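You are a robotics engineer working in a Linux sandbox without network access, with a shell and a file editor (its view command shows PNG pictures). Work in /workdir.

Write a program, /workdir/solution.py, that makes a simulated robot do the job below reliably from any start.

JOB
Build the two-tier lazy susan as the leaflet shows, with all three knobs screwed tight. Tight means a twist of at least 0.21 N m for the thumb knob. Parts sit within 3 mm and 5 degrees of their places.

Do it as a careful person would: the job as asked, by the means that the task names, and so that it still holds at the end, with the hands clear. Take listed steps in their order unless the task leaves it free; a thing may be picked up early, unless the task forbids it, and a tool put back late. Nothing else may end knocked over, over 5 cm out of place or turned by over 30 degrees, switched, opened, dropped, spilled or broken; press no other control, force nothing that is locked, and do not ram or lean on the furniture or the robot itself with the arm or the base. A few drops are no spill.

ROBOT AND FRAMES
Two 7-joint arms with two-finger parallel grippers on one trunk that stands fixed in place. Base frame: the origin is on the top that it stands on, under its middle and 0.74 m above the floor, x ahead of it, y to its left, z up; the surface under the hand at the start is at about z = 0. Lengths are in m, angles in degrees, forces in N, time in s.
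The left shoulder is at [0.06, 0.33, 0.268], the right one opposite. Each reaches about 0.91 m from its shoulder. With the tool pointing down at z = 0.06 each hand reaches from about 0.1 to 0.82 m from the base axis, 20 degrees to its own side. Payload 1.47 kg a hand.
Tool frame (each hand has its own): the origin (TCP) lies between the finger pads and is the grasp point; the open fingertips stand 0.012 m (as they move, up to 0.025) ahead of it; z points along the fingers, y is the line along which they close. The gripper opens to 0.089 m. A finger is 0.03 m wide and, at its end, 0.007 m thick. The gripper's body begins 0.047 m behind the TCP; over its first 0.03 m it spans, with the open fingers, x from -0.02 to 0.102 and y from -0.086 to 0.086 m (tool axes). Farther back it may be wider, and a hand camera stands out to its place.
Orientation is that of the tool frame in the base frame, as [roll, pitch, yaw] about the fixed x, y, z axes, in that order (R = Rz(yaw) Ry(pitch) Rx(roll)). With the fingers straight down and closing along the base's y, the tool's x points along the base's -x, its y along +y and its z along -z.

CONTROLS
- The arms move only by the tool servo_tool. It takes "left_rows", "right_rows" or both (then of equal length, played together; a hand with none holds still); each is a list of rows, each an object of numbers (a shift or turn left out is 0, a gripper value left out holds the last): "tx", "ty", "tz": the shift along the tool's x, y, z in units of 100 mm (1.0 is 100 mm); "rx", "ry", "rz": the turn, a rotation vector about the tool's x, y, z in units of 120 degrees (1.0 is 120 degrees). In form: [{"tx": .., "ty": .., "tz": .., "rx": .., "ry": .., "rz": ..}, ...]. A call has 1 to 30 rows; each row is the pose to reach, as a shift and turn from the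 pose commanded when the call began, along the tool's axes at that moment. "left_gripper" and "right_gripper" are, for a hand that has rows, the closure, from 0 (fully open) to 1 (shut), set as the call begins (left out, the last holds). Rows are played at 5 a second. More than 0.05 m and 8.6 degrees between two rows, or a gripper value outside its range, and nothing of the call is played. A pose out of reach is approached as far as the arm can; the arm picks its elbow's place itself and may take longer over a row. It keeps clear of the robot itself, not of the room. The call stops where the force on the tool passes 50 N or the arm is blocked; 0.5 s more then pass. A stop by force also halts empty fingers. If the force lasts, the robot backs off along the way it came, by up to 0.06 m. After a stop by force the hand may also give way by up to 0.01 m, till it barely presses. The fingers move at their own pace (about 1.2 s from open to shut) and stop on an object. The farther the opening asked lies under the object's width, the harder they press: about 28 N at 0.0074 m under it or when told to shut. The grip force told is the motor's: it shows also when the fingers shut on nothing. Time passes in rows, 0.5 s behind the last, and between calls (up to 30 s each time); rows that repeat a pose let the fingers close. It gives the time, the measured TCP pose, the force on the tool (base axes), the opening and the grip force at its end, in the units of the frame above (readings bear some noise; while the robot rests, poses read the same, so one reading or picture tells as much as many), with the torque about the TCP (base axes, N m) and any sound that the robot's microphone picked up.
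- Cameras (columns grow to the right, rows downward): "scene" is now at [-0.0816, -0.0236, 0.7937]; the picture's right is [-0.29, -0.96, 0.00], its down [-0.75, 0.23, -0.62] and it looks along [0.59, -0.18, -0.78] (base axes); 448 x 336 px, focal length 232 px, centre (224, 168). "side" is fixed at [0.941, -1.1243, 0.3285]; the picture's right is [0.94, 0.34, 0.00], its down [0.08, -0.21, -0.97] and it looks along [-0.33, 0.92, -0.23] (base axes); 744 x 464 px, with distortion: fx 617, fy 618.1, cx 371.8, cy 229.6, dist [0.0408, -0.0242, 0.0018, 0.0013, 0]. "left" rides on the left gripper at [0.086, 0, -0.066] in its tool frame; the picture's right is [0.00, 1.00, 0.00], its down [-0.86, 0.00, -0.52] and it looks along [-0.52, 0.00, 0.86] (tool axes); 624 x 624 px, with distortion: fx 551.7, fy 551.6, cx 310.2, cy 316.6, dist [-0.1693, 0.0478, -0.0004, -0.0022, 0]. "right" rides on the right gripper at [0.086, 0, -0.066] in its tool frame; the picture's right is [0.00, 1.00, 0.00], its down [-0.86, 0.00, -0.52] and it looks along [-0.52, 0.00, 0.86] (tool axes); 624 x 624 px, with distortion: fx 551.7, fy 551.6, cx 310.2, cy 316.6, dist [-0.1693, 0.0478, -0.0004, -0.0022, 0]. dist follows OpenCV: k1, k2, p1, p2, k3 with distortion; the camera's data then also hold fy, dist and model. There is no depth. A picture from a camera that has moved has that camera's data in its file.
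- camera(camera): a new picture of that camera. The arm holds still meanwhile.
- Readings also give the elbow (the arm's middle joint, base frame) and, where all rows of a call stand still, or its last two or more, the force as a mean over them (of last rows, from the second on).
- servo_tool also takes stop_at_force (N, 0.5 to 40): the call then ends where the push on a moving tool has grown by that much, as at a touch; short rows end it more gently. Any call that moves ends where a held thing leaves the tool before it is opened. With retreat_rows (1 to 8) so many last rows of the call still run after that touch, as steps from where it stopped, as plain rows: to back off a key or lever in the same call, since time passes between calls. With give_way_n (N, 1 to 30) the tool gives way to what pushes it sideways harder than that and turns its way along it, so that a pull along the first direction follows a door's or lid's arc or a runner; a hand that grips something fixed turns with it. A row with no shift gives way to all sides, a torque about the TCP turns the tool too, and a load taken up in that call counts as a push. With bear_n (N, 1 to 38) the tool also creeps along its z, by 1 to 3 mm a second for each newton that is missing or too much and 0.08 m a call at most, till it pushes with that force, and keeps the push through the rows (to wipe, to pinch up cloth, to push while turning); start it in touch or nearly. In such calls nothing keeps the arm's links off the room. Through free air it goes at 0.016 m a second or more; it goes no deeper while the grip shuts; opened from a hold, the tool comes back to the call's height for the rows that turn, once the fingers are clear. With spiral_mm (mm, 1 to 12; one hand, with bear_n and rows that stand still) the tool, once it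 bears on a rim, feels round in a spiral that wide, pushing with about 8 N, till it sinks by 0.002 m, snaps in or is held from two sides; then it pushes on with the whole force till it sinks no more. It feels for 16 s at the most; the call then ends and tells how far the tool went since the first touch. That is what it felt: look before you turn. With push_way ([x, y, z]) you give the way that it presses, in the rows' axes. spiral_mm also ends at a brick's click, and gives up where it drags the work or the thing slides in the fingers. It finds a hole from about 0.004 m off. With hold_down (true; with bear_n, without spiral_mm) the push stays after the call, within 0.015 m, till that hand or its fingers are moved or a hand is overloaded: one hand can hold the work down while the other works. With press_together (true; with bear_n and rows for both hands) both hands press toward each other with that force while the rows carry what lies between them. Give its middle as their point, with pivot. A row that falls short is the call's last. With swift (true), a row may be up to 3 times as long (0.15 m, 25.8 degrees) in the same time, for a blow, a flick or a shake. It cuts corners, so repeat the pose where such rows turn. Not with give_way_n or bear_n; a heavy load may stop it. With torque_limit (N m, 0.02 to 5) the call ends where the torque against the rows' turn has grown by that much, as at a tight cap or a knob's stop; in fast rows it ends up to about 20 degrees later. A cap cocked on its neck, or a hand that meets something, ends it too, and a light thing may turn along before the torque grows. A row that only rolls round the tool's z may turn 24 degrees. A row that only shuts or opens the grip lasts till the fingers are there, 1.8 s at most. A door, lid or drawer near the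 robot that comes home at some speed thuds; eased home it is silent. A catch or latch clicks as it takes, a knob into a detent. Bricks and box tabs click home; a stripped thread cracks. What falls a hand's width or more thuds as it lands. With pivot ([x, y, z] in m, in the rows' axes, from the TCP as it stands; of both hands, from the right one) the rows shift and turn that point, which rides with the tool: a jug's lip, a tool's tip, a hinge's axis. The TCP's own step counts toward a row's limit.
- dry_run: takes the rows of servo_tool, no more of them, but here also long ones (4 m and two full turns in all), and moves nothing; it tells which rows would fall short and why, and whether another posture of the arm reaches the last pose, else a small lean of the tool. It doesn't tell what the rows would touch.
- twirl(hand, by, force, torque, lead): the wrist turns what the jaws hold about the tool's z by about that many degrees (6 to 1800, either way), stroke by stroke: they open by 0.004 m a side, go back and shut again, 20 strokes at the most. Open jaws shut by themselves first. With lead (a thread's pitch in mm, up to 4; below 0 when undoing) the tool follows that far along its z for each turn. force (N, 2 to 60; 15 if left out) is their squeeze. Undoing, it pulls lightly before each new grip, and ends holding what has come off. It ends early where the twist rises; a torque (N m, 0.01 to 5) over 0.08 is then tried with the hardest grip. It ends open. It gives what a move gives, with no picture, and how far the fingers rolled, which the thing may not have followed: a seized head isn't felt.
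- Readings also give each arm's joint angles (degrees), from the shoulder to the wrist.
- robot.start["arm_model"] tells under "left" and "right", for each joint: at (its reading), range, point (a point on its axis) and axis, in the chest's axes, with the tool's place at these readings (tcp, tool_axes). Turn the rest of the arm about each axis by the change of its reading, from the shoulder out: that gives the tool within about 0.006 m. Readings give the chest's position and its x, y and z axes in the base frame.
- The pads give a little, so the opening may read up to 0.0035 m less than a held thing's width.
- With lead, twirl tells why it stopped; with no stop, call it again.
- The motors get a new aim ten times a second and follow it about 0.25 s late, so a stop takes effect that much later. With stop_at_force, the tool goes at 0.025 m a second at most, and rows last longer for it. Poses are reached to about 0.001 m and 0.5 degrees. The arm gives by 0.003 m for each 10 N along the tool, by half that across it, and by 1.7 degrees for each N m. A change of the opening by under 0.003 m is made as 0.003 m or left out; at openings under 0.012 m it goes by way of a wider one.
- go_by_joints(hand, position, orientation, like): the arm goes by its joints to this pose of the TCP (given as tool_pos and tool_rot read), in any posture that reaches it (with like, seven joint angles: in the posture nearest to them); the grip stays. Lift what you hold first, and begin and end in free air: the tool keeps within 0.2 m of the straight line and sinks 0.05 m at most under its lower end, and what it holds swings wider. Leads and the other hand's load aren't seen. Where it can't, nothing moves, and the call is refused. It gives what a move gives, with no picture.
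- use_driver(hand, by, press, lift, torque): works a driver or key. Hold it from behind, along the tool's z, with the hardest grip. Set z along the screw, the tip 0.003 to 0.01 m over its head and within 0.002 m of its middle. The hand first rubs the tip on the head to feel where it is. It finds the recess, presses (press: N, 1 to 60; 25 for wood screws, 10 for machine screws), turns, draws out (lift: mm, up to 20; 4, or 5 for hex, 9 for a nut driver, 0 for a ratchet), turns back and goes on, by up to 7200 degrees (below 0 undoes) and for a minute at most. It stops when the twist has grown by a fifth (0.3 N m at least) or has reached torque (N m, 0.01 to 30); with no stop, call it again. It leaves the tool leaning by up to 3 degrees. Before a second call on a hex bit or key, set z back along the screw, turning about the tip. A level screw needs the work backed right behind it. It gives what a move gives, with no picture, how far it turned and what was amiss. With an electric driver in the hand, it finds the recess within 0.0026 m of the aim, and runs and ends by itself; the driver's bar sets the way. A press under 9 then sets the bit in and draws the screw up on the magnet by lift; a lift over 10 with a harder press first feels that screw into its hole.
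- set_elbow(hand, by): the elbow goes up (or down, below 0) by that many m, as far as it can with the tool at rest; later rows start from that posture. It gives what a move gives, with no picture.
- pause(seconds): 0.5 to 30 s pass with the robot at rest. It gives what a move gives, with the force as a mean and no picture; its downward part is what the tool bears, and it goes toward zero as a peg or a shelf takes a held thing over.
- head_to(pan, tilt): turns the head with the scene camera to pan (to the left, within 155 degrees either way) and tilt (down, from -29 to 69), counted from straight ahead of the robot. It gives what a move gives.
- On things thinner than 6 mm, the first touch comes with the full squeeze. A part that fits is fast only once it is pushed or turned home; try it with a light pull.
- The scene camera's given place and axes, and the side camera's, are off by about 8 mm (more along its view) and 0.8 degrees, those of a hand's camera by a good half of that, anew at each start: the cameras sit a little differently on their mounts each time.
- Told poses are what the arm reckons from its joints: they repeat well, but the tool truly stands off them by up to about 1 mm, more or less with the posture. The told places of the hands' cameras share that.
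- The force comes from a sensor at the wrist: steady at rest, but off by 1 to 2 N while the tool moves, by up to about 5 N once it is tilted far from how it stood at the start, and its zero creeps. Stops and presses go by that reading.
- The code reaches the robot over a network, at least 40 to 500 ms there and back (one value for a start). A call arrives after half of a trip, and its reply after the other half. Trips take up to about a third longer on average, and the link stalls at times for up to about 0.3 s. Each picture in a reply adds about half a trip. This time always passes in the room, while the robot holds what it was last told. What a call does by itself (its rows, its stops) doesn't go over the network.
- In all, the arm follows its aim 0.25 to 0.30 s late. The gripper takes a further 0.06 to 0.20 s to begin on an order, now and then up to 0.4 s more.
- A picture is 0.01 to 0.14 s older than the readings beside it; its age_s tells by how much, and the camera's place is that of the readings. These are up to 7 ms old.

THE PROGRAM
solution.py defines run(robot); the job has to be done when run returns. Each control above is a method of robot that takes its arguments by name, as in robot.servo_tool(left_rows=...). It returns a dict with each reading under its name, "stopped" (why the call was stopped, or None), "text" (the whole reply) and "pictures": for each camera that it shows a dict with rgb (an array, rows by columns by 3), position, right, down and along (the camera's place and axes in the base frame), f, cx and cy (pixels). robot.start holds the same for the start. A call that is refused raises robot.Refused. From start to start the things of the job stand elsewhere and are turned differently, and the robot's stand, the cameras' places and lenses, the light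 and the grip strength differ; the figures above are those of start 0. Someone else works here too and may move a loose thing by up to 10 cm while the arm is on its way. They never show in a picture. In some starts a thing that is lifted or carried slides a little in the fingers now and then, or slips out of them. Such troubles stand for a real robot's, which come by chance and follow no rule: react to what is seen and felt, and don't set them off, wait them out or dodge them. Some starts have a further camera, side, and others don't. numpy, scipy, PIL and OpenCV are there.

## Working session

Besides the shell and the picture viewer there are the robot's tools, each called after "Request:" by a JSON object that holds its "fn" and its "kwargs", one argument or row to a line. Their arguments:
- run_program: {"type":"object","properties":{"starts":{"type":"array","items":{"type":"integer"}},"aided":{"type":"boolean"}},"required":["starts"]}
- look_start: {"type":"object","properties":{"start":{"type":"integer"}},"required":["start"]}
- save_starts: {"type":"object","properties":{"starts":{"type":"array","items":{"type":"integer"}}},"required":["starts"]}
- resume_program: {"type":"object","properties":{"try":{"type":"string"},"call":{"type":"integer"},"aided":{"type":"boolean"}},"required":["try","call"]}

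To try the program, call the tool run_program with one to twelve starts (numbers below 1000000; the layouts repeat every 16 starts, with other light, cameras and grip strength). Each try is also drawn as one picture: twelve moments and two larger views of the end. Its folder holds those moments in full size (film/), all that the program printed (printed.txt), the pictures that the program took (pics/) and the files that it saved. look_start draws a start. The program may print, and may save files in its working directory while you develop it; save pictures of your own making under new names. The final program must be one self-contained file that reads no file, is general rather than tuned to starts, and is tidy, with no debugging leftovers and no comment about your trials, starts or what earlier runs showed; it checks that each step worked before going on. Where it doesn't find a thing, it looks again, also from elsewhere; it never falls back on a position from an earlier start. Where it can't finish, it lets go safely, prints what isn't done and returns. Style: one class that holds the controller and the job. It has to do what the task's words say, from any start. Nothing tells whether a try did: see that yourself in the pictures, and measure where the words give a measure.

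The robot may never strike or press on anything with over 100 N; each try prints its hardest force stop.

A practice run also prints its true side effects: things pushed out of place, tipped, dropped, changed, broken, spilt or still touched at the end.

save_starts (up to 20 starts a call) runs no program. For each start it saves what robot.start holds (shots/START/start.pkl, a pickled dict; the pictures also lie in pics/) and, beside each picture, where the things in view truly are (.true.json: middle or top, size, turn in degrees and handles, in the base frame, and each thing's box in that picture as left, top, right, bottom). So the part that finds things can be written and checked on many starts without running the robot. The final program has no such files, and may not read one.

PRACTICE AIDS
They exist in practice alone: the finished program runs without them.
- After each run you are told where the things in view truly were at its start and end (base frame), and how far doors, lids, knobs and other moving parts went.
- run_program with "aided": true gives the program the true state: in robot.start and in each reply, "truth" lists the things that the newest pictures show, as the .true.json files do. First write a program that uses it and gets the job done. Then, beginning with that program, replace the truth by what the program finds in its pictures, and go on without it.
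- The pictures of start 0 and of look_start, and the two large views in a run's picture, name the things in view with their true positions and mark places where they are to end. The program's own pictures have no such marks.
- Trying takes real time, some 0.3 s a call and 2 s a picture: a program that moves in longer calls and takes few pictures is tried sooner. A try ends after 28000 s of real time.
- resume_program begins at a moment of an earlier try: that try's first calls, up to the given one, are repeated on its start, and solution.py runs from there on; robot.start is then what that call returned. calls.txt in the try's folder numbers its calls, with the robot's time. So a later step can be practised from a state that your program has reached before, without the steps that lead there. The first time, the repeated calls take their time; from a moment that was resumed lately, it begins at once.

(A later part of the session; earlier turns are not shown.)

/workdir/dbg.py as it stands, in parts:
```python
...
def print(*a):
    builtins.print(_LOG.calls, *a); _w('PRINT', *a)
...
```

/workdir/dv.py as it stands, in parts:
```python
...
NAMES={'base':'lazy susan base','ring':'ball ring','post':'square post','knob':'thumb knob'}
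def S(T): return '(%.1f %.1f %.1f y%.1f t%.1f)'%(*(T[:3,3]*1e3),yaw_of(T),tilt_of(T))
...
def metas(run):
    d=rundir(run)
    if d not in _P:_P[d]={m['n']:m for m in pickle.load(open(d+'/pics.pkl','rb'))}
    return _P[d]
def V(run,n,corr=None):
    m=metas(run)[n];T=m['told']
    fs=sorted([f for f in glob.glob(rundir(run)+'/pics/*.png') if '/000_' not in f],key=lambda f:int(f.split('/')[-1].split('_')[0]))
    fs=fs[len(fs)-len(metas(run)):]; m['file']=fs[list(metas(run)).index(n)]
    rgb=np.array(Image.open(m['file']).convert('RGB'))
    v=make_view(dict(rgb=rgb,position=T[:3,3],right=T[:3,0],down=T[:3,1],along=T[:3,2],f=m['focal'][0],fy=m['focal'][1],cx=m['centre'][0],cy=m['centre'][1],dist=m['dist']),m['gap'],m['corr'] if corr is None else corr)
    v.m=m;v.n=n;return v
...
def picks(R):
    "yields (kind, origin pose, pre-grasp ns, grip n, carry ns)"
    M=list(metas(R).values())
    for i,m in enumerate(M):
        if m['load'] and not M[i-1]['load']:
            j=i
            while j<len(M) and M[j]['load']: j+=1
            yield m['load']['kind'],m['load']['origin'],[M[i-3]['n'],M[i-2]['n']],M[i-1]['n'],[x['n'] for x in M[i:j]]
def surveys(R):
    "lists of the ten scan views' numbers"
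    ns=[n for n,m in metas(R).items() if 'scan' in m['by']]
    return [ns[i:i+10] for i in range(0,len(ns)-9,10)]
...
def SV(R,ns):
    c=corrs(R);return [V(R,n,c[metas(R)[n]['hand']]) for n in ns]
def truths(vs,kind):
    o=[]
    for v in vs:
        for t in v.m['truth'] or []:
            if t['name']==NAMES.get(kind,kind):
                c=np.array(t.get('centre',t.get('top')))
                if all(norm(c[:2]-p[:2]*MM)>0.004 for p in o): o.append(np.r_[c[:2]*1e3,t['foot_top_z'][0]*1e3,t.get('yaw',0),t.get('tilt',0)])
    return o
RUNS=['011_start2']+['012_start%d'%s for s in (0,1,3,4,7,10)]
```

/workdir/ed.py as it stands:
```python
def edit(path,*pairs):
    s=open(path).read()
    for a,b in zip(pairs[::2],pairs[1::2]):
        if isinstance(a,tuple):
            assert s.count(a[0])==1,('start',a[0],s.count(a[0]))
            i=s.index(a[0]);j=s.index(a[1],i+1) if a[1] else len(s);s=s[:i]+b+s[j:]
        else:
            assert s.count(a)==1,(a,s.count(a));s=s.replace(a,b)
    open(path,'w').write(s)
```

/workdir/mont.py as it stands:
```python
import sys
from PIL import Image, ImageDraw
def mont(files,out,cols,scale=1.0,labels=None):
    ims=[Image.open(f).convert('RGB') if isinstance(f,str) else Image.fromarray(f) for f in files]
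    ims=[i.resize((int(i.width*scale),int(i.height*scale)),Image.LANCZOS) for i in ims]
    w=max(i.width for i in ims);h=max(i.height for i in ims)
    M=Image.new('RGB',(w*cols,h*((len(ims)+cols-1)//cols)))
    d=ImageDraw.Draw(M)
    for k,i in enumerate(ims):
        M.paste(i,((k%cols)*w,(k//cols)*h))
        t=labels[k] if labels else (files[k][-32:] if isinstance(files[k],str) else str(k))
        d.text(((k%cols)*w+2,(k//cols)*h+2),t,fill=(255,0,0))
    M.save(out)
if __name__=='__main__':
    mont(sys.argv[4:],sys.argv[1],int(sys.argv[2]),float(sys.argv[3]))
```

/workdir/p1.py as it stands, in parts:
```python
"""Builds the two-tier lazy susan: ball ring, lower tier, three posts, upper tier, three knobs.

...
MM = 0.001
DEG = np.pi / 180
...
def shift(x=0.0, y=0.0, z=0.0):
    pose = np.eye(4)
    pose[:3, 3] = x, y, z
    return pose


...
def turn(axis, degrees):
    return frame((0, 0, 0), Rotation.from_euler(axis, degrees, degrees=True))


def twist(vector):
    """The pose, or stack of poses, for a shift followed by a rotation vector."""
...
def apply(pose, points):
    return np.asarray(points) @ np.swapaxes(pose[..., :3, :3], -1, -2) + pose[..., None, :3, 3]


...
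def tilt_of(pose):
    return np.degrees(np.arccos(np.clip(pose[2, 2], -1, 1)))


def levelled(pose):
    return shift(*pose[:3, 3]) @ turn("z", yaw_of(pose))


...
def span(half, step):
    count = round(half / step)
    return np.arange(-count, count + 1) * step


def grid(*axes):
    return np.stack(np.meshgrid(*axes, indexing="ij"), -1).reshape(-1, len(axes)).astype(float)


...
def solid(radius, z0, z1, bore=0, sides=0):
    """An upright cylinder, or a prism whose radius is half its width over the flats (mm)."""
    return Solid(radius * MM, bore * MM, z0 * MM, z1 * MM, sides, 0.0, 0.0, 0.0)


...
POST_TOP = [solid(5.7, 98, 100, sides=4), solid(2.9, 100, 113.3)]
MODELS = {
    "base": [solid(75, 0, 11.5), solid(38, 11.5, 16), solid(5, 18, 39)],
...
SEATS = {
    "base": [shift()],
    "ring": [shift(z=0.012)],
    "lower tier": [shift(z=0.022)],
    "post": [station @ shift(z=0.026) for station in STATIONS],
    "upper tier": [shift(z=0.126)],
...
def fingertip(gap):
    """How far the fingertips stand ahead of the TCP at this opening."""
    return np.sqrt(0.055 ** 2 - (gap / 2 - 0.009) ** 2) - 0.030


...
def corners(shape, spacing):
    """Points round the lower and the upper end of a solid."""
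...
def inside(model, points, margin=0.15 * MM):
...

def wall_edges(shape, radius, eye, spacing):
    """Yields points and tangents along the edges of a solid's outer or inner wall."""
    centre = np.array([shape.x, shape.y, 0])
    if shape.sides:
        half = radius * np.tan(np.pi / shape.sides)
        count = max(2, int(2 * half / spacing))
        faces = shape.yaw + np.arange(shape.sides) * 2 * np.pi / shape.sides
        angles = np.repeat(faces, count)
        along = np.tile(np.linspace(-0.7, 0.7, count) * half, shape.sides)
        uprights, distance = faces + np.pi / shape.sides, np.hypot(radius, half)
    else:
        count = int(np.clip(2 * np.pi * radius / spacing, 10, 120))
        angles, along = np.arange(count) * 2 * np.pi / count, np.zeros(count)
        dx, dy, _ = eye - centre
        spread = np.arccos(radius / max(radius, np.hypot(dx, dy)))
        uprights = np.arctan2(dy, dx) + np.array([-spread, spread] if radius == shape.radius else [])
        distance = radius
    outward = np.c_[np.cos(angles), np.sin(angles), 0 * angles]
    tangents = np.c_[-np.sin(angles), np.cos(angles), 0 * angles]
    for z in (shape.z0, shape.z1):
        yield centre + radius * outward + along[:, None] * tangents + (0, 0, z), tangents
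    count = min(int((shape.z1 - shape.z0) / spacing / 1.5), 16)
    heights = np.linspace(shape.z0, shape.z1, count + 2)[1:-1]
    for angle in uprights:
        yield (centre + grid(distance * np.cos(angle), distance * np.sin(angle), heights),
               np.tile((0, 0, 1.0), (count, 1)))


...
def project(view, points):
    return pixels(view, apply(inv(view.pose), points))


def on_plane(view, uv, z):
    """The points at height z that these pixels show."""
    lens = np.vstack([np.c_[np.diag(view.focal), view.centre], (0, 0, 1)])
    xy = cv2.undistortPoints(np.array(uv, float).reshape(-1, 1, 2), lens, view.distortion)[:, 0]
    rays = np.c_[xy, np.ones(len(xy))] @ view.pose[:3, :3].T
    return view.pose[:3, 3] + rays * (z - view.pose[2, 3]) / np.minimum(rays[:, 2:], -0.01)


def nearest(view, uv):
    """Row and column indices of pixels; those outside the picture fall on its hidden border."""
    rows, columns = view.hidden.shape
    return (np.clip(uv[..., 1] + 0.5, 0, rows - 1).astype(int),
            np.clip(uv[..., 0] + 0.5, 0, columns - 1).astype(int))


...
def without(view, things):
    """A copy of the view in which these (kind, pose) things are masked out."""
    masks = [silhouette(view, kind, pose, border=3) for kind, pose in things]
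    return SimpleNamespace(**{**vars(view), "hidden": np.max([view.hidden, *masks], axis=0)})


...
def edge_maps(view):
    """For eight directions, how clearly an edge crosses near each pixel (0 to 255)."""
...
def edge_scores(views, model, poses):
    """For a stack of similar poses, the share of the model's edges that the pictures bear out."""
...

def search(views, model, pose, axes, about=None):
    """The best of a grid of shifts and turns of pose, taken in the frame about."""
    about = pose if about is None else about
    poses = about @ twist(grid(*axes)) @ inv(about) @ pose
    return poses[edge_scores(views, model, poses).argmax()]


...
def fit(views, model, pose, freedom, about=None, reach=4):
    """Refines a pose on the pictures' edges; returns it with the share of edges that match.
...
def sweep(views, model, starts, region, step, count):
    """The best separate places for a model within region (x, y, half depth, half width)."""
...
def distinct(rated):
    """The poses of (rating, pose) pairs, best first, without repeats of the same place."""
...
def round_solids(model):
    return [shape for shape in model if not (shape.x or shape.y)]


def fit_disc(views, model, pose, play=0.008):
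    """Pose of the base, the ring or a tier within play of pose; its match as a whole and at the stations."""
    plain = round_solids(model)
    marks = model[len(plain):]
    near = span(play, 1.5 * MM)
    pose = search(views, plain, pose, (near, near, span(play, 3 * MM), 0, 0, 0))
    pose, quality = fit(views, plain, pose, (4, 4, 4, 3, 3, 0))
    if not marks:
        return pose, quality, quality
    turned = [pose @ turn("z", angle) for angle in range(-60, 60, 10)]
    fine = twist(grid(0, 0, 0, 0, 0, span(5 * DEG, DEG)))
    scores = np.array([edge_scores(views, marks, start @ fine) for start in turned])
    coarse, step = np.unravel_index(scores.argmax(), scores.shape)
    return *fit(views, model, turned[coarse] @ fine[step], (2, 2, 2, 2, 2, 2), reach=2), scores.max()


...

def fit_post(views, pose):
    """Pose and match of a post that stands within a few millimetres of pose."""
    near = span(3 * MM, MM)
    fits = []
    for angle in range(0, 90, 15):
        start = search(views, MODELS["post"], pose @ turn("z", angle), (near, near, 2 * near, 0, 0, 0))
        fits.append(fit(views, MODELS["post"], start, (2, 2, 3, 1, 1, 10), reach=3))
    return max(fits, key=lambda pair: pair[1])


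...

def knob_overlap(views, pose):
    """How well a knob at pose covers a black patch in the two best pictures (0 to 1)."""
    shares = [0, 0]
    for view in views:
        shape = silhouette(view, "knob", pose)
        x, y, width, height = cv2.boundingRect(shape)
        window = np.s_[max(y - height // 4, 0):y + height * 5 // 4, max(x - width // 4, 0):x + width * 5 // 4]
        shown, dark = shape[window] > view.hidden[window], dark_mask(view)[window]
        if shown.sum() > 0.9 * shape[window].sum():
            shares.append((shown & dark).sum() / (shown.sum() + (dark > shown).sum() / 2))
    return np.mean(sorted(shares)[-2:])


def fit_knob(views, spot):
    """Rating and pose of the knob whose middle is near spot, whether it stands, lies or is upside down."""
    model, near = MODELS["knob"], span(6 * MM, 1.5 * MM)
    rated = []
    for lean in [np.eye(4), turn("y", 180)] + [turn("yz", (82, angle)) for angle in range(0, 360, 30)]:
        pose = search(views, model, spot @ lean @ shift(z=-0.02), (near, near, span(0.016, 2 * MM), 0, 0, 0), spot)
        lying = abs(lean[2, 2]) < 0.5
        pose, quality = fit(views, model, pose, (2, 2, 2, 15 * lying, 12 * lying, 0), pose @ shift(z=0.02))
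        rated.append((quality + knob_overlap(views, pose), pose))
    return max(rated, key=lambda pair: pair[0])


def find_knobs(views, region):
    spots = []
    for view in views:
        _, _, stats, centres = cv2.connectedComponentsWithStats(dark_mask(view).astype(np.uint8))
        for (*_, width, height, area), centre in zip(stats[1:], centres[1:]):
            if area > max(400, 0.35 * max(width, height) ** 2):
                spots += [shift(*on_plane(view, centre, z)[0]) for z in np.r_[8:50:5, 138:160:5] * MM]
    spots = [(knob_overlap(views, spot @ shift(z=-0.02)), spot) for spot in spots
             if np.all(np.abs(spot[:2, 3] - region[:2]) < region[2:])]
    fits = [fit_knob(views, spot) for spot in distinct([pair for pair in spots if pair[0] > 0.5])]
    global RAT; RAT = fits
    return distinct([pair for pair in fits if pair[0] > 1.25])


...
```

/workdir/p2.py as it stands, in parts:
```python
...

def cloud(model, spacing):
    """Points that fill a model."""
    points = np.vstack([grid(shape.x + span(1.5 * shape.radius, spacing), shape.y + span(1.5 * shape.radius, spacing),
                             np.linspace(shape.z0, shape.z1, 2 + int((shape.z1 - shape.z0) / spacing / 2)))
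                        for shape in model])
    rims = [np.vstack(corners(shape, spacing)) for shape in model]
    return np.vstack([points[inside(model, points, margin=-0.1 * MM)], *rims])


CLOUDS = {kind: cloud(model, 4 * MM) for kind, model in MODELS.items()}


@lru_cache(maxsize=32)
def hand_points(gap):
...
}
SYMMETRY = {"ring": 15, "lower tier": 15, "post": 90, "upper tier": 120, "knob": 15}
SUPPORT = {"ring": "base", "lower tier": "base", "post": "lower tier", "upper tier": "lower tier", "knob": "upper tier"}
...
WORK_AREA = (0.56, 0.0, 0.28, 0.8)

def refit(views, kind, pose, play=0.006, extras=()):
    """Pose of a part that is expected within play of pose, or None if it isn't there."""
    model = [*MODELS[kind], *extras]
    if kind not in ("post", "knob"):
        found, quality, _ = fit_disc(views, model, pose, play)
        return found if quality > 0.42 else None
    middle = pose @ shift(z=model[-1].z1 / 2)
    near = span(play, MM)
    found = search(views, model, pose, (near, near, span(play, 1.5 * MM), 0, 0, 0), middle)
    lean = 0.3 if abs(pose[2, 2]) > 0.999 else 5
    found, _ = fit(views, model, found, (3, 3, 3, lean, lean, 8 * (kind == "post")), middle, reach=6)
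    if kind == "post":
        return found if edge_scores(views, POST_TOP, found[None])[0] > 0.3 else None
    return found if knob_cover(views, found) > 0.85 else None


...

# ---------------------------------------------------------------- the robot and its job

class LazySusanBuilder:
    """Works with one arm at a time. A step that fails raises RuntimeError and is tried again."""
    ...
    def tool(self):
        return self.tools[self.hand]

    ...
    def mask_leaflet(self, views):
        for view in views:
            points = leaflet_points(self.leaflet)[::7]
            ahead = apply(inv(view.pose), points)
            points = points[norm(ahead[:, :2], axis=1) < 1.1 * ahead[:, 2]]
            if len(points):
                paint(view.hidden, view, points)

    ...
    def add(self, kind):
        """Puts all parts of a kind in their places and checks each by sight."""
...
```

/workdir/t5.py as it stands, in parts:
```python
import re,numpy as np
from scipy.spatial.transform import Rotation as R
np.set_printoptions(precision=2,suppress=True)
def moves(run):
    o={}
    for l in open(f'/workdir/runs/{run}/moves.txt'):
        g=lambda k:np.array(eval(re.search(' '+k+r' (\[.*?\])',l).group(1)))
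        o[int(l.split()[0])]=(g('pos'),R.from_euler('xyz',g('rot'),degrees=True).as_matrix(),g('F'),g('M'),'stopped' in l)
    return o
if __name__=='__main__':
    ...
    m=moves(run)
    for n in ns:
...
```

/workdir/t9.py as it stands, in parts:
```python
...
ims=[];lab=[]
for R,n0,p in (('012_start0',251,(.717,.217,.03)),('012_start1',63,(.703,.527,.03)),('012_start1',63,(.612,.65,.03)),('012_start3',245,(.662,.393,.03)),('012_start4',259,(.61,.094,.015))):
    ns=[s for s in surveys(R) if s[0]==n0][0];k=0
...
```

```bash
cd /workdir && cat > e.py <<'E'
from ed import edit
edit('p1.py',
'''in the two best pictures (0 to 1)."""
    shares = [0, 0]''','''in the best three pictures (0 to 1)."""
    shares = []''',
'return np.mean(sorted(shares)[-2:])','return sum(sorted(shares)[-3:]) / np.clip(len(shares), 2, 3)',
'''        rated.append((quality + knob_overlap(views, pose), pose))
''','''        buried = apply(pose, CLOUDS["knob"])[:, 2].min() < -0.005
        rated.append((quality + knob_overlap(views, pose) - buried, pose))
''','if pair[0] > 1.25])','if pair[0] > 1.2])',
('def fit_post(','def knob_overlap'),'''def standing_posts(views, region):
    """Yields poses of what may be posts that stand upright or lean in their holders."""
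    model, near, leans = MODELS["post"], span(3 * MM, MM), span(10 * DEG, DEG)
    starts = [shift(z=0.008) @ turn("z", angle) for angle in (0, 30, 60)]
    for spot in sweep(views, POST_END, starts, region, 2.5 * MM, 10):
        tops = [search(views, POST_END, spot @ turn("z", angle), (near, near, 2 * near, 0, 0, 0))
                for angle in range(0, 90, 15)]
        top = max(tops, key=lambda pose: edge_score(views, POST_END, pose))
        yield search(views, model, top, (0, 0, 0, leans, leans, 0), top @ shift(z=0.1))


def fallen_posts(views, region):
    """Yields poses of what may be posts on their sides, along straight edges in the pictures."""
    model, middle = MODELS["post"], shift(z=0.05)
    rated = []
    for view, colour in product(views, (0, 2)):
        lines = cv2.createLineSegmentDetector().detect(view.rgb[..., colour].copy())[0]
        for ends in [] if lines is None else lines.reshape(-1, 2, 2):
            a, b = on_plane(view, ends, 0.02)
            if 0.045 < norm(b - a) < 0.12 and np.all(np.abs(a[:2] - region[:2]) < region[2:]):
                lie = turn("yz", (90, np.degrees(np.arctan2(b[1] - a[1], b[0] - a[0])))) @ inv(middle)
                spots = np.array([shift(*on_plane(view, ends, z)[:, :2].mean(0), z - 0.006) for z in np.r_[12:50:3] * MM])
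                poses = np.vstack(spots[:, None] @ lie @ twist(grid(0, span(9 * MM, 1.5 * MM), 0, 0, 0, 0)))
                scores = edge_scores(views, model, poses)
                rated.append((scores.max(), poses[scores.argmax()] @ middle))
    for spot, angle in product(distinct(rated)[:24], (0, 180)):
        spot = spot @ turn("x", angle)
        axes = (span(4 * MM, 2 * MM), span(2 * MM, MM), span(0.032, 2 * MM), 0, span(16 * DEG, 4 * DEG), 0)
        yield search(views, model, spot @ inv(middle), axes, spot)


def post_evidence(views, pose):
    """How well the second-best picture bears out both a whole post and its upper end."""
    scores = [0, 0]
    for view in views:
        if not view.hidden[nearest(view, project(view, apply(pose, grid(0, 0, (0.03, 0.114)))))].any():
            scores.append(min(edge_score([view], model, pose) for model in (MODELS["post"], POST_TOP)))
    return sorted(scores)[-2]


def find_posts(views, region, wanted):
    rated = []
    for candidates in (standing_posts, fallen_posts):
        for start in candidates(views, region):
            pose, quality = fit(views, MODELS["post"], start, (2, 2, 3, 1.5, 1.5, 8), start @ shift(z=0.07), reach=3)
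            evidence = post_evidence(views, pose)
            ALL.append((quality, evidence, pose))
            if quality > 0.42 and evidence > 0.4:
                rated.append((quality + evidence, pose @ shift(z=0.05)))
        if len(distinct(rated)) >= wanted:
            break
    return [pose @ shift(z=-0.05) for pose in distinct(rated)]
ALL = []

''',
'''MODELS = {''','''POST_END = [solid(6, 85, 98, sides=4), *POST_TOP]
MODELS = {''',
'''def search(views''','''def edge_score(views, model, pose):
    return edge_scores(views, model, pose[None])[0]


def search(views''',
'''def wall_edges(''','''def cloud(model, spacing):
    """Points that fill a model."""
    points = np.vstack([grid(shape.x + span(1.5 * shape.radius, spacing), shape.y + span(1.5 * shape.radius, spacing),
                             np.linspace(shape.z0, shape.z1, 2 + int((shape.z1 - shape.z0) / spacing / 2)))
                        for shape in model])
    rims = [np.vstack(corners(shape, spacing)) for shape in model]
    return np.vstack([points[inside(model, points, margin=-0.1 * MM)], *rims])


CLOUDS = {kind: cloud(model, 4 * MM) for kind, model in MODELS.items()}


def wall_edges(''')
edit('p2.py',('def cloud(model','@lru_cache'),'')
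E
python3 e.py; cat > t10.py <<'E'
from dv import *
import sys,p1
seen=set()
for R in sys.argv[1:] or RUNS:
    for ns in surveys(R):
        vs=SV(R,ns);T=truths(vs,'post');key=(R,tuple(sorted(tuple((t[:3]/15).round()) for t in T if t[2]<20)),tuple(vs[0].tool[:1,3].round(2)))
        if key in seen or not key[1]: continue
        seen.add(key)
        B=SimpleNamespace(leaflet=vs[-1].m['leaflet']);LazySusanBuilder.mask_leaflet(B,vs)
        t0=time.time();p1.ALL.clear();F=find_posts(vs,WORK_AREA,9);out=[]
        d=lambda f,t:norm((f@shift(z=.057))[:2,3]*1e3-t[:2])
        for t in T:
            c=[a for a in p1.ALL if d(a[2],t)<20]
            if not c: out.append('MISS%s'%t.round());continue
            q,e,f=max(c,key=lambda a:a[0]+a[1]);out.append('[z%.0f/%.0f t%.1f/%.0f d%.0f q%.2f e%.2f]'%(f[2,3]*1e3,t[2],tilt_of(f),t[4],d(f,t),q,e))
        fl=[a for a in p1.ALL if all(d(a[2],t)>20 for t in T)];q,e,f=max(fl,key=lambda a:min(a[0],a[1]))
        print(R[9:],ns[0],'%.0fs'%(time.time()-t0),*out,'false q%.2f e%.2f'%(q,e),S(f) if min(q,e)>.38 else '')
E
time python3 t10.py
```

```text
2 17 17s [z13/9 t0.3/0 d1 q0.59 e0.44] [z10/9 t0.3/0 d2 q0.57 e0.44] [z10/9 t0.2/0 d1 q0.55 e0.43] false q0.37 e0.42 
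0 17 17s [z10/9 t0.2/0 d0 q0.63 e0.54] [z9/9 t0.3/0 d1 q0.61 e0.49] [z9/9 t0.2/0 d1 q0.65 e0.54] false q0.45 e0.41 (351.1 324.9 27.5 y178.9 t102.2)
1 17 18s [z6/9 t0.4/0 d1 q0.57 e0.53] [z10/9 t0.5/0 d2 q0.64 e0.60] [z8/9 t0.9/0 d2 q0.61 e0.53] false q0.48 e0.36 
1 63 18s [z8/9 t1.0/0 d1 q0.64 e0.59] [z8/9 t1.1/0 d1 q0.67 e0.63] [z10/9 t0.8/0 d2 q0.57 e0.61] false q0.52 e0.33 
1 99 17s [z7/9 t0.4/0 d2 q0.54 e0.54] [z8/9 t1.2/0 d2 q0.58 e0.60] [z10/9 t0.1/0 d2 q0.67 e0.57] false q0.42 e0.35 
3 17 20s [z10/9 t1.8/0 d2 q0.49 e0.52] [z12/9 t0.1/0 d2 q0.55 e0.48] [z9/9 t0.6/0 d2 q0.52 e0.56] false q0.45 e0.35 
4 17 20s [z11/9 t0.7/0 d2 q0.63 e0.51] [z11/9 t0.7/0 d1 q0.61 e0.49] [z10/9 t0.4/0 d1 q0.66 e0.54] false q0.44 e0.34 
4 76 18s [z12/9 t0.2/0 d1 q0.60 e0.48] [z12/9 t0.4/0 d1 q0.60 e0.57] [z11/9 t0.5/0 d1 q0.62 e0.53] false q0.46 e0.40 (362.0 471.3 15.2 y-3.3 t105.6)
4 202 18s [z15/26 t1.4/0 d1 q0.51 e0.54] [z11/9 t8.8/9 d1 q0.68 e0.55] [z14/9 t89.7/90 d1 q0.76 e0.52] false q0.38 e0.34 
4 259 18s [z13/26 t3.5/0 d2 q0.52 e0.48] [z9/9 t9.1/9 d0 q0.66 e0.50] [z15/9 t89.8/90 d1 q0.73 e0.56] false q0.43 e0.38 
4 316 18s [z15/26 t4.4/0 d2 q0.45 e0.47] [z12/9 t9.4/9 d0 q0.60 e0.51] [z16/9 t89.9/90 d1 q0.64 e0.55] false q0.45 e0.43 (384.9 518.6 17.7 y9.0 t98.0)
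7 17 19s [z11/9 t1.0/0 d2 q0.65 e0.57] [z9/9 t0.1/0 d1 q0.75 e0.57] [z11/9 t0.9/0 d1 q0.77 e0.61] false q0.46 e0.41 (526.7 120.4 -0.1 y56.8 t86.1)
10 17 19s [z9/9 t0.5/0 d2 q0.52 e0.59] [z13/9 t0.4/0 d2 q0.52 e0.48] [z7/9 t0.9/0 d3 q0.51 e0.57] false q0.43 e0.33 
10 206 19s [z10/9 t0.8/0 d1 q0.49 e0.42] [z17/26 t11.6/0 d18 q0.46 e0.56] MISS[ 977. -399. -740.  -82.   90.] false q0.43 e0.44 (495.0 300.3 13.4 y22.4 t97.6)
10 296 18s [z15/26 t3.9/0 d1 q0.52 e0.42] [z14/26 t1.2/0 d6 q0.51 e0.55] MISS[ 977. -399. -740.  -82.   90.] false q0.38 e0.39 (427.1 5.8 27.9 y-143.5 t82.2)
10 351 17s MISS[545. -44.  26. 134.   3.] MISS[434. -72.  26. 164.   2.] MISS[ 977. -399. -740.  -82.   90.] false q0.41 e0.37 
10 381 18s MISS[545. -44.  26. 134.   3.] MISS[434. -72.  26. 164.   2.] MISS[ 977. -399. -740.  -82.   90.] false q0.41 e0.39 (294.0 382.9 -11.0 y14.5 t74.0)
real	5m21.231s
user	5m10.211s
sys	0m9.674s
```

```bash
cd /workdir && cat > e.py <<'E'
from ed import edit
edit('p1.py',
('def find_posts(','def knob_overlap'),'''def find_posts(views, candidates, least):
    """Those candidates whose match reaches least, best first."""
    middle = shift(z=0.06)
    rated = []
    for start in candidates:
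        pose, quality = fit(views, MODELS["post"], start, (2, 2, 3, 1.5, 1.5, 8), start @ middle, reach=3)
        match = min(quality, 1.2 * post_evidence(views, pose))
        if match > least:
            rated.append((match, levelled(pose @ middle) if tilt_of(pose) < 3.5 else pose @ middle))
    return [pose @ inv(middle) for pose in distinct(rated)]


''',
'    global RAT; RAT = fits\n','',
('def fit_disc(','def standing_posts'),'''def fit_disc(views, model, pose, play=0.008, guests=()):
    """Pose of the base, the ring or a tier within play of pose; its match as a whole and at the stations.

    guests are the solids of parts that may or may not stand at the stations.
    """
    plain = round_solids(model)
    marks = model[len(plain):]
    near, rough, leans = span(play, 1.5 * MM), span(play, 3 * MM), span(12 * DEG, 4 * DEG)
    found, quality = pose, 0.0
    for axes in ((near, near, rough, 0, 0, 0), (rough, rough, rough + 0.004, leans, leans, 0)):
        if quality < 0.6:
            other = fit(views, plain, search(views, plain, pose, axes), (4, 4, 4, 3, 3, 0))
            found, quality = other if other[1] > quality + 0.05 else (found, quality)
    if not marks:
        return found, quality, quality
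    turned = [found @ turn("z", angle) for angle in range(-60, 60, 10)]
    fine = twist(grid(0, 0, 0, 0, 0, span(5 * DEG, DEG)))
    scores = np.array([sum(edge_scores(views, shapes, start @ fine) for shapes in (marks, guests) if shapes)
                       for start in turned])
    coarse, step = np.unravel_index(scores.argmax(), scores.shape)
    return *fit(views, model, turned[coarse] @ fine[step], (2, 2, 2, 2, 2, 1), reach=2), scores.max()


def find_disc(views, kind, region, height=0.005):
    """The pose of the base, the ring or a tier within region, or None."""
    rated = []
    for start in sweep(views, round_solids(MODELS[kind]), [shift(z=height)], region, 4 * MM, 4):
        if not all(view.hidden[nearest(view, project(view, start[None, :3, 3]))] for view in views):
            pose, *match = fit_disc(views, MODELS[kind], start)
            rated.append((min(match), pose))
    global RAT; RAT = rated
    match, pose = max(rated, key=lambda pair: pair[0], default=(0, None))
    return pose if match > 0.48 else None


''')
E
python3 e.py; cat > t11.py <<'E'
from dv import *
import sys,p1
R='012_start0'
for ns in ((244,246),(274,276)):
    vs=[V(R,n) for n in ns];t0=time.time();p,*q=fit_disc(vs,MODELS['upper tier'],vs[0].m['axis']@SEATS['upper tier'][0],.009);print(S(p),q,truths(vs,'upper tier'),time.time()-t0)
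for R in RUNS:
    for ns in surveys(R)[:3]:
        vs=SV(R,ns);B=SimpleNamespace(leaflet=vs[-1].m['leaflet']);LazySusanBuilder.mask_leaflet(B,vs);[edge_maps(v) for v in vs]
        built=vs[0].m['built'];found={};t0=time.time();out=[]
        top=[k for k in ('base','lower tier','upper tier') if built[k] or k=='base'][-1]
        kinds=([top] if top!='base' else [])+[k for k in ('lower tier','upper tier','ring') if not built[k]]+(['base'] if top=='base' else [])
        for k in kinds:
            p=find_disc([without(v,found.items()) for v in vs],k,WORK_AREA,SEATS[k][0][2,3] if k==top else .007);T=truths(vs,k)[0]
            rs=sorted([r for r,_ in p1.RAT]+[0,0])[::-1]
            if p is None: out.append('%s MISS %.2f %s'%(k,rs[0],T));continue
            found[k]=p;out.append('%s d%.0f dz%.0f t%.0f/%.0f %.2f/%.2f;'%(k[:3],norm(p[:2,3]*1e3-T[:2]),p[2,3]*1e3-T[2],tilt_of(p),T[4],*rs[:2]))
        print(R[9:],ns[0],'%.0fs'%(time.time()-t0),*out)
E
time python3 t11.py
```

```text
(537.7 -165.4 130.4 y-44.8 t6.2) [0.5096714404659671, np.float64(0.4680306905370844)] [array([ 539., -166.,  114., -135.,    8.])] 0.5888206958770752
(539.2 -165.5 133.3 y-44.6 t7.5) [0.8839335151218726, np.float64(0.7643811147647466)] [array([ 539., -166.,  114., -135.,    8.])] 0.4404263496398926
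2 17 15s low d1 dz1 t0/0 0.73/0.30; upp d2 dz2 t0/0 0.78/0.32; rin d1 dz0 t0/0 0.77/0.38; bas d1 dz-0 t1/0 0.65/0.00;
2 199 12s low d0 dz1 t0/0 0.55/0.34; upp d2 dz1 t0/0 0.75/0.34;
2 320 3s upper tier MISS 0.41 [530. -67. 126.  88.   0.]
0 17 13s low d1 dz1 t0/0 0.78/0.38; upp d1 dz2 t0/0 0.84/0.33; rin d1 dz1 t0/0 0.76/0.00; bas d1 dz-0 t1/0 0.66/0.00;
0 251 4s upp d1 dz19 t7/8 0.73/0.27;
0 297 5s upp d1 dz19 t8/8 0.74/0.24;
1 17 12s low d1 dz2 t0/0 0.65/0.13; upp d0 dz1 t0/0 0.82/0.23; rin d1 dz1 t0/0 0.76/0.00; bas d1 dz-0 t1/0 0.61/0.00;
1 63 11s low d0 dz-1 t1/0 0.63/0.15; upp d2 dz1 t2/0 0.63/0.21; rin d1 dz2 t1/0 0.75/0.00; bas d1 dz-0 t1/0 0.61/0.00;
1 99 11s low d1 dz1 t1/0 0.64/0.13; upp d0 dz1 t0/0 0.70/0.00; rin d1 dz1 t0/0 0.82/0.00; bas d1 dz-0 t2/0 0.64/0.00;
3 17 16s low d2 dz1 t3/0 0.62/0.31; upp d1 dz1 t0/0 0.87/0.37; rin d1 dz0 t0/0 0.79/0.00; bas d1 dz-3 t1/0 0.66/0.31;
3 245 12s low d1 dz-2 t1/0 0.58/0.43; upp d1 dz1 t0/0 0.82/0.37;
3 394 4s upper tier MISS 0.42 [478. -59. 126.  63.   0.]
4 17 16s low d1 dz2 t0/0 0.75/0.30; upp d2 dz1 t2/0 0.67/0.37; rin d1 dz2 t5/0 0.67/0.00; bas d1 dz-0 t1/0 0.64/0.00;
4 76 17s low d0 dz2 t0/0 0.74/0.32; upp d2 dz1 t1/0 0.62/0.35; rin d1 dz8 t5/4 0.57/0.00; bas d2 dz0 t2/0 0.63/0.30;
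4 202 10s low d1 dz2 t1/0 0.70/0.30; upp d1 dz2 t1/0 0.65/0.35;
7 17 16s low d1 dz2 t0/0 0.78/0.35; upp d1 dz2 t0/0 0.84/0.29; rin d0 dz1 t0/0 0.82/0.00; bas d1 dz2 t1/0 0.61/0.37;
7 381 3s upp d3 dz4 t2/0 0.63/0.31;
7 420 5s upp d2 dz2 t1/0 0.53/0.25;
10 17 16s low d3 dz2 t1/0 0.66/0.32; upp d1 dz2 t0/0 0.75/0.31; rin d1 dz1 t2/0 0.68/0.00; bas d2 dz0 t1/0 0.65/0.00;
10 206 9s low d1 dz1 t0/0 0.66/0.30; upp d1 dz1 t1/0 0.68/0.00;
10 296 10s low d2 dz1 t0/0 0.63/0.30; upp d1 dz1 t1/0 0.75/0.32;
real	3m52.308s
user	3m41.322s
sys	0m10.262s
```

```bash
cd /workdir
cat > t12.py <<'E'
from dv import *
from t5 import moves
def tc(v,kind,near):
    o=[t for t in v.m['truth'] or [] if t['name']==NAMES.get(kind,kind)]
    return min(o,key=lambda t:norm(np.array(t['centre'])-near[:3,3])) if o else None
H={'ring':.005,'lower tier':.012,'upper tier':.008,'post':.057,'knob':.015}
if __name__=='__main__':
  for R in RUNS:
    mv=moves(R)
    for kind,o,pre,g,c in picks(R):
        if kind not in('upper tier','ring'): continue
        vs=[V(R,n) for n in pre];o2,*q=fit_disc(vs,MODELS[kind],o,.006);vg=V(R,g);t0=tc(vs[1],kind,o);tg=tc(vg,kind,o)
        hold=inv(vg.tool)@o2;C=lambda p:(p@shift(z=H[kind]))[:3,3];off=np.array(t0['centre'])-C(o2)
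        s='%s %s t%.1f/%d grip%s'%(R[9:],kind[:3],tilt_of(o2),t0['tilt'],(vg.tool[:3,:3].T@(np.array(tg['centre'])-t0['centre'])*1e3).round())
        for n in c[:3:2]:
            v=V(R,n);t=tc(v,kind,v.tool);d=v.tool[:3,:3].T@(np.array(t['centre'])-off-C(v.tool@hold))*1e3
            s+=' | true%s'%d.round(1)
            side=np.sign(hold[1,3]);pads=v.tool@shift(z=fingertip(v.gap)-.005)
            st=pads@turn('x',2.5*side*(kind!='ring'))@inv(pads)@v.tool@hold
            p,q=fit([v],MODELS[kind],st,(.5,1,.7,2,1,1),pads,reach=6)
            s+=' est%s q%.2f'%((v.tool[:3,:3].T@(C(p)-C(v.tool@hold))*1e3).round(1),q)
        print(s)
E
time python3 t12.py | sed 's/  */ /g'
```

```text
2 rin t0.6/0 grip[ 2. -1. -0.] | true[ 2.1 -1.1 -0.4] est[ 1.5 -1.6 0.1] q0.86 | true[ 1.7 -1.1 0.7] est[ 1.6 -1.6 0.1] q0.79
2 upp t0.8/0 grip[ 1. 1. -0.] | true[0.9 0.2 2.1] est[0.5 0.6 2.1] q0.81 | true[0.8 1.2 2.5] est[0.5 0.6 2.9] q0.72
0 rin t0.5/0 grip[1. 1. 0.] | true[0.9 1. 0.1] est[ 0.4 0.7 -0.1] q0.86 | true[ 0.7 1. -0.3] est[ 0.4 0.7 -0.1] q0.82
0 upp t0.2/0 grip[-1. 1. 0.] | true[0.2 0.8 2.5] est[0. 0.4 2.9] q0.74 | true[-0.1 0.8 2.7] est[0. 0.3 3.5] q0.70
1 rin t0.2/0 grip[-1. 3. -0.] | true[-0.3 2.3 -0.1] est[-0.5 2.5 0.3] q0.87 | true[0.4 2.6 0.3] est[-0.4 2.5 0.3] q0.80
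1 upp t0.1/0 grip[0. 0. 0.] | true[-0.1 0.7 2. ] est[-0.6 0.2 2.2] q0.79 | true[0.4 1. 3.1] est[-0.6 0.2 3.1] q0.82
3 rin t0.2/0 grip[ 1. 2. -0.] | true[ 2. 2.3 -0.5] est[1.3 1.8 0.2] q0.84 | true[ 1.1 1.5 -0.7] est[1.3 1.8 0.2] q0.81
3 upp t0.2/0 grip[ 0. -1. -0.] | true[ 0.9 -0.9 1.8] est[ 0.6 -1.3 2.4] q0.72 | true[-0.7 -3.4 9.8] est[ 1.4 -0.1 4. ] q0.27
3 upp t0.1/0 grip[ 1. 0. -0.] | true[1. 1.3 2.8] est[1.3 0.8 3.3] q0.79 | true[1.2 0.4 3.7] est[1.3 0.7 4.3] q0.70
4 rin t0.1/0 grip[-0. 2. -0.] | true[-0.6 2.1 -0.5] est[-0.5 2.4 -0. ] q0.82
4 rin t3.9/4 grip[ 0. 1. -0.] | true[-0.6 1.5 0.3] est[-0. 1.1 0.1] q0.78 | true[-0.4 1.2 0.2] est[0. 1.1 0.2] q0.80
7 rin t0.4/0 grip[ 1. -2. -0.] | true[ 1.3 -2.9 0.1] est[ 0.5 -2.3 0.2] q0.88 | true[ 1. -3.3 -0.1] est[ 0.5 -2.3 0.2] q0.87
7 upp t0.2/0 grip[-1. 1. -0.] | true[-1.2 1.7 3.7] est[-1.2 0.7 3.1] q0.81 | true[-1.7 0.4 4.3] est[-1.3 0.7 3.7] q0.78
10 rin t0.9/0 grip[ 1. -4. -0.] | true[-0. -3.3 -0.2] est[-0.1 -1.8 0.7] q0.46 | true[ 0.4 -3.2 -0.1] est[-0.1 -1.9 0.7] q0.52
10 upp t0.1/0 grip[0. 0. 0.] | true[0.3 0.3 2.2] est[0.2 0.1 1.7] q0.84 | true[0.9 0.5 2.6] est[0.3 0.1 2. ] q0.84
real	0m5.692s
user	0m4.899s
sys	0m0.274s
```

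```bash
cd /workdir && cat > e.py <<'E'
from ed import edit
edit('p2.py',
('def refit(','# ---------------------------------------------------------------- the robot'),'''def refit(views, kind, pose, play=0.006, guests=()):
    """Pose of a part that is expected within play of pose, or None if it isn't there."""
    model = MODELS[kind]
    if kind in DISCS:
        found, quality, _ = fit_disc(views, model, pose, play, guests)
        return found if quality > 0.42 else None
    middle = shift(z=0.6 * model[-1].z1)
    near = span(play, MM)
    found = search(views, model, pose, (near, near, span(play, 1.5 * MM), 0, 0, 0))
    lean = 0.1 if abs(pose[2, 2]) > 0.999 else 4
    found, _ = fit(views, model, found, (3, 3, 3, lean, lean, 8 * (kind == "post")), found @ middle, reach=6)
    return found if edge_score(views, POST_END if kind == "post" else model, found) > 0.38 else None


def held_pose(views, kind, hold):
    """Where the carried part sits in the tool frame, given where it sat when it was gripped."""
    views = [SimpleNamespace(**{**vars(view), "pose": inv(view.tool) @ view.pose, "edges": edge_maps(view)})
             for view in views]
    model, pads = MODELS[kind], shift(z=fingertip(views[0].gap) - 0.005)
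    if kind in DISCS:
        slides = (span(3 * MM, 1.5 * MM), span(MM, MM), np.arange(8) * MM, span(8 * DEG, DEG), span(8 * DEG, 2 * DEG), 0)
        kept, slid = (fit(views, model, start, (0.5, 0.7, 0.7, 2, 1, 1), pads, reach=6)
                      for start in (hold, search(views, model, hold, slides, pads)))
        return slid[0] if slid[1] > kept[1] + 0.1 else kept[0]
    end = POST_END if kind == "post" else model
    slid = search(views, end, hold, (span(2 * MM, MM), 0, np.arange(0, 32, 0.5) * MM, 0, span(8 * DEG, 2 * DEG), 0), pads)
    global DBG; DBG = edge_score(views, end, hold), edge_score(views, end, slid), (slid[:3, 3] - hold[:3, 3]) * 1e3
    if slid[2, 3] - hold[2, 3] < 0.003 or edge_score(views, end, slid) < edge_score(views, end, hold) + 0.1:
        return hold
    slid = search(views, model, slid, (span(MM, MM / 2), 0, span(MM, MM / 2), 0, span(10 * DEG, DEG / 4), 0), pads)
    return fit(views, model, slid, (0.5, 0.3, 0.5, 0.3, 0.5, 0), pads, reach=3)[0]


''','SYMMETRY = {','DISCS = ("base", "ring", "lower tier", "upper tier")\nSYMMETRY = {')
E
python3 e.py; cat > t13.py <<'E'
import dv,sys
from t12 import *
for R in sys.argv[1:] or RUNS:
    print(R[9:],end=': ')
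    for kind,o,pre,g,c in picks(R):
        vs=[V(R,n) for n in pre];o2=refit(vs,kind,levelled(o) if tilt_of(o)<3 else o);vg=V(R,g);t0=tc(vs[1],kind,o)
        if o2 is None: print('NOFIT',kind,g);continue
        if refit(vs[1:],kind,o2,MM) is None: print('NOFIT1',kind,g)
        hold=inv(vg.tool)@o2;C=lambda p:(p@shift(z=H[kind]))[:3,3];off=np.array(t0['centre'])-C(o2)
        h0=metas(R)[c[0]]['load']['hold'];hold[1,3]=h0[1,3] if kind!='ring' else np.sign(h0[1,3])*.046
        pads=shift(z=.02)
        if kind=='upper tier': hold=pads@turn('x',2*np.sign(hold[1,3]))@inv(pads)@hold
        es=[]
        for n in c[:4]:
            v=V(R,n);t=tc(v,kind,v.tool)
            if t is None or v.gap<.001: continue
            h=held_pose([v],kind,hold);d=v.tool[:3,:3].T@(np.array(t['centre'])-off-C(v.tool@h))*1e3;es.append(norm(d))
            if norm(d)>2 or norm(h[:3,3]-hold[:3,3])>.003: print('\n  ',kind,n,'err',d.round(1),'moved',((h-hold)[:3,3]*1e3).round(1),'t%.1f/%d'%(tilt_of(v.tool@h),t['tilt']),'' if kind in DISCS else np.r_[dv.DBG].round(2),end=' ')
        print('%s%.1f'%(kind[0],max(es,default=0)),end=' ')
    print()
E
time python3 t13.py | sed 's/  */ /g'
```

```text
2: r0.9 l0.9 p1.4 p1.2 p1.2 u0.8 k0.8 k1.0 
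0: r0.6 l0.8 p0.6 p0.8 
 post 206 err [ 1.9 -0.4 -4.5] moved [ 2.7 -0.2 4.2] t4.3/0 [0.35 0.47 3.13 0. 3.73] p4.9 u1.3 k0.8 k0.9 k0.9 
 knob 394 err [ 0.7 0.4 -0.6] moved [1.4 0. 4.9] t0.9/0 [0.08 0.51 0.52 0. 5.49] 
 knob 396 err [ 0.1 -0.3 -0.3] moved [1.9 0. 4.1] t0.7/2 [0.09 0.52 1.52 0. 3.99] k1.0 k1.4 k1.7 k1.3 k1.0 k1.1 
1: r1.0 l1.1 p1.4 
 post 236 err [-0.6 2.6 0.1] moved [0. 0. 0.] t0.2/0 [ 0.19 0.43 -7.1 0. 0.93] 
 post 238 err [-1.1 2.2 0.2] moved [0. 0. 0.] t0.3/1 [ 0.18 0.41 -7.1 0. 0.93] p2.6 
 post 265 err [ 1.1 0.5 -4.2] moved [4. 0.3 4.7] t5.3/0 [0.29 0.44 6.04 0. 4.35] 
 post 267 err [ 2.1 -0.3 -4.3] moved [4.2 0.3 5.2] t5.4/0 [0.26 0.44 8.74 0. 5.45] 
 post 269 err [ 1.7 0. -2.5] moved [0.8 0.3 2.7] t2.3/0 [0.26 0.44 9.74 0. 4.45] p4.8 u1.4 k1.3 k1.2 k1.2 k1.0 k0.8 k1.2 
3: r1.1 l1.3 p1.6 p0.8 
 post 180 err [ 3.2 -4. 0.3] moved [0. 0. 0.] t0.6/1 [ 0.2 0.42 9.4 0. -0.24] 
 post 182 err [ 3.2 -4.2 -0.5] moved [0. 0. 0.] t0.4/0 [ 0.19 0.42 9.4 0. -0.24] p5.3 
 upper tier 205 err [ 0.6 -0.9 -6.6] moved [-2. -2.1 12.9] t7.1/5 
 upper tier 207 err [ 1. -1.4 -6.9] moved [-2. -2.3 13.4] t0.7/3 
 upper tier 211 err [ 0.9 -1.3 -6.4] moved [-1.9 -2.4 13.7] t1.2/2 u7.1 u0.8 
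 knob 311 err [ 1.4 -0.4 1.6] moved [0. 0. 0.] t0.1/2 [0.22 0.51 0.5 0. 1.5 ] k2.1 k1.5 k0.6 k0.9 
4: r0.5 r0.8 
 lower tier 146 err [-0.8 1.9 0.4] moved [ 0.3 -0.3 -0.4] t0.4/0 l2.2 p0.6 
 post 196 err [ 0.9 -0.6 -3.4] moved [ 2.3 -0.1 3.7] t3.5/0 [0.14 0.44 6.73 0. 3.42] p3.5 p1.5 
 post 300 err [ 2.3 -2. -0.4] moved [0. 0. 0.] t0.8/1 [ 0.17 0.34 6.47 0. -0.1 ] 
 post 302 err [ 1.8 -1.8 -0.5] moved [0. 0. 0.] t0.2/0 [ 0.18 0.35 6.47 0. -0.1 ] p3.1 
 post 387 err [0.7 2.3 0.7] moved [0. 0. 0.] t0.2/0 [ 0.23 0.37 9.36 -0. 0.08] p2.5 
 post 474 err [ 0.2 -2.3 0.2] moved [0. 0. 0.] t0.6/0 [0.16 0.4 3.61 0. 1.56] 
 post 476 err [ 0.6 -2.5 -0.1] moved [0. 0. 0.] t0.4/1 [0.16 0.39 3.61 0. 1.56] p2.6 
 post 529 err [ 2.3 0.9 -5.5] moved [3. 0.2 5.1] t4.9/0 [ 0.14 0.39 5.67 -0. 4.52] 
 post 531 err [ 2.7 1.8 -4. ] moved [-2.4 0.4 3.8] t0.8/0 [0.13 0.39 3.12 0. 3.77] 
 post 533 err [ 1.8 0.9 -4.8] moved [0.9 0.3 4.3] t3.1/0 [0.13 0.39 3.12 0. 3.77] p6.0 
7: r1.1 l1.1 p0.5 p1.2 p1.2 u1.3 k1.1 k0.8 k1.2 k1.0 k0.7 k0.8 k1.4 
 knob 536 err [ 0.5 0. -19.9] moved [-2.7 0.1 14.1] t100.8/94 [ 0.1 0.29 -2.19 0. 13.64] k19.9 k0.8 k1.3 k1.0 
10: k0.6 r0.6 l1.3 
 post 143 err [ 2.6 -0.8 -3.8] moved [ 1.6 -0. 3.5] t3.5/0 [0.22 0.33 8.78 0. 3.13] p4.6 p1.8 p1.3 
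 post 276 err [-1.1 -0.3 23.4] moved [0. 0. 0.] t0.1/1 [ 0.24 0.32 -7.31 0. 15.28] 
 post 278 err [ 1.3 -2. 2.3] moved [ 0.9 -0.4 20.6] t3.1/3 [ 0.15 0.37 9.34 0. 20.84] 
 post 280 err [-0.8 -2.6 4.8] moved [ 2.5 -0.4 18.6] t3.0/3 [ 0.14 0.37 7.56 0. 18.99] 
 post 282 err [-0.9 -2.8 3.6] moved [ 4.8 -0.4 19.7] t2.9/0 [ 0.15 0.37 7.56 0. 18.99] p23.4 u1.1 
real	0m54.537s
user	0m48.413s
sys	0m4.193s
```

```bash
cd /workdir && cat > t14.py <<'E'
from t12 import *
ims=[];lab=[]
for R,n in (('012_start0',206),('012_start1',265),('012_start3',180),('012_start4',196),('012_start10',276),('012_start10',278)):
    v=V(R,n);ims.append(v.rgb[0:430,210:420]);lab.append('%s %d'%(R[9:],n))
mont(ims,'v/a.png',6,labels=lab)
for R in RUNS:
  for kind,o,pre,g,c in picks(R):
    if kind=='post':
        vs=[V(R,n) for n in pre];o2=refit(vs,kind,levelled(o));t=tc(vs[1],kind,o);t1=tc(V(R,g),kind,o)
        print(R[9:],g,(o[:3,3]*1e3-np.r_[t['centre'][:2],t['foot_top_z'][0]]*1e3).round(1),((o2-o)[:3,3]*1e3).round(1),'%.1f %d %d'%(tilt_of(o),t['tilt'],t1['tilt']),end=' | ')
E
python3 t14.py | sed 's/  */ /g'
```

```text
2 129 [-0.6 -0.9 -0.4] [0.1 0. 1.2] 0.1 0 0 | 2 154 [-1.1 -0.4 -0.1] [ 0.2 -0.5 0.7] 0.4 0 1 | 2 179 [ 0. -0.5 -0.3] [-0.2 -0.3 1. ] 0.3 0 0 | 0 126 [-0. -0.6 1.6] [-2.5 0.3 -4.6] 0.1 0 0 | 0 151 [ 0.8 -0.2 -0.6] [ 0. -0.1 1.2] 0.1 0 0 | 0 204 [ 0.7 -0.4 0. ] [1.2 0.1 3. ] 0.1 0 0 | 1 199 [-1.2 0.3 1.8] [-3.6 0.2 -6.1] 0.1 0 0 | 1 232 [ 0.9 -1.7 1.2] [ 1.7 -0.2 3.3] 0.1 0 0 | 1 263 [-1. 0.5 1.8] [ 0.2 -0.1 -1.8] 0.2 0 0 | 3 124 [-0. -0.2 1. ] [ 0.1 0.1 -0.5] 0.0 0 0 | 3 149 [-0.5 0.3 1.6] [ 0.2 -0.1 -0.9] 0.2 0 0 | 3 176 [-0.5 0.2 1. ] [-3.4 -0. -5.9] 0.1 0 0 | 4 167 [-1.3 0.9 1.6] [ 0.5 0.1 -0.4] 0.1 0 1 | 4 194 [0.1 1.7 2. ] [1.6 0.1 1.7] 0.1 0 0 | 4 239 [-0.4 -1.1 2.5] [-1.8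 1.9 -4.3] 0.1 0 0 | 4 296 [-0. 1.1 1.4] [-2.7 0.7 -4.6] 0.1 0 0 | 4 383 [-0.5 0.9 2. ] [-2. -2.4 -5.2] 0.2 0 0 | 4 470 [-1.1 1.1 1.1] [-4.1 -1.1 -3.5] 0.2 0 1 | 4 527 [-0.1 -1.5 0.8] [ 1.1 -1. 2.7] 0.2 0 0 | 7 128 [-1.2 -0.6 1.4] [-0. 0. 0.6] 0.0 0 0 | 7 163 [-1.1 -0.8 1.9] [-0. 0.1 0. ] 0.1 0 0 | 7 188 [-1.3 0. 2.8] [ 0.1 -0.4 -0.7] 0.2 0 0 | 10 137 [-1. 1. 1.8] [ 0.1 -0.1 -0.8] 0.2 0 0 | 10 162 [-0.6 0.9 0.6] [-0.1 0.2 -0. ] 0.2 0 1 | 10 247 [-0.7 0.3 1.6] [-0.2 0.2 -0.3] 0.2 0 1 | 10 274 [-1. 0.5 0.7] [-2.5 -0.8 -4.3] 0.1 0 1 | 
```

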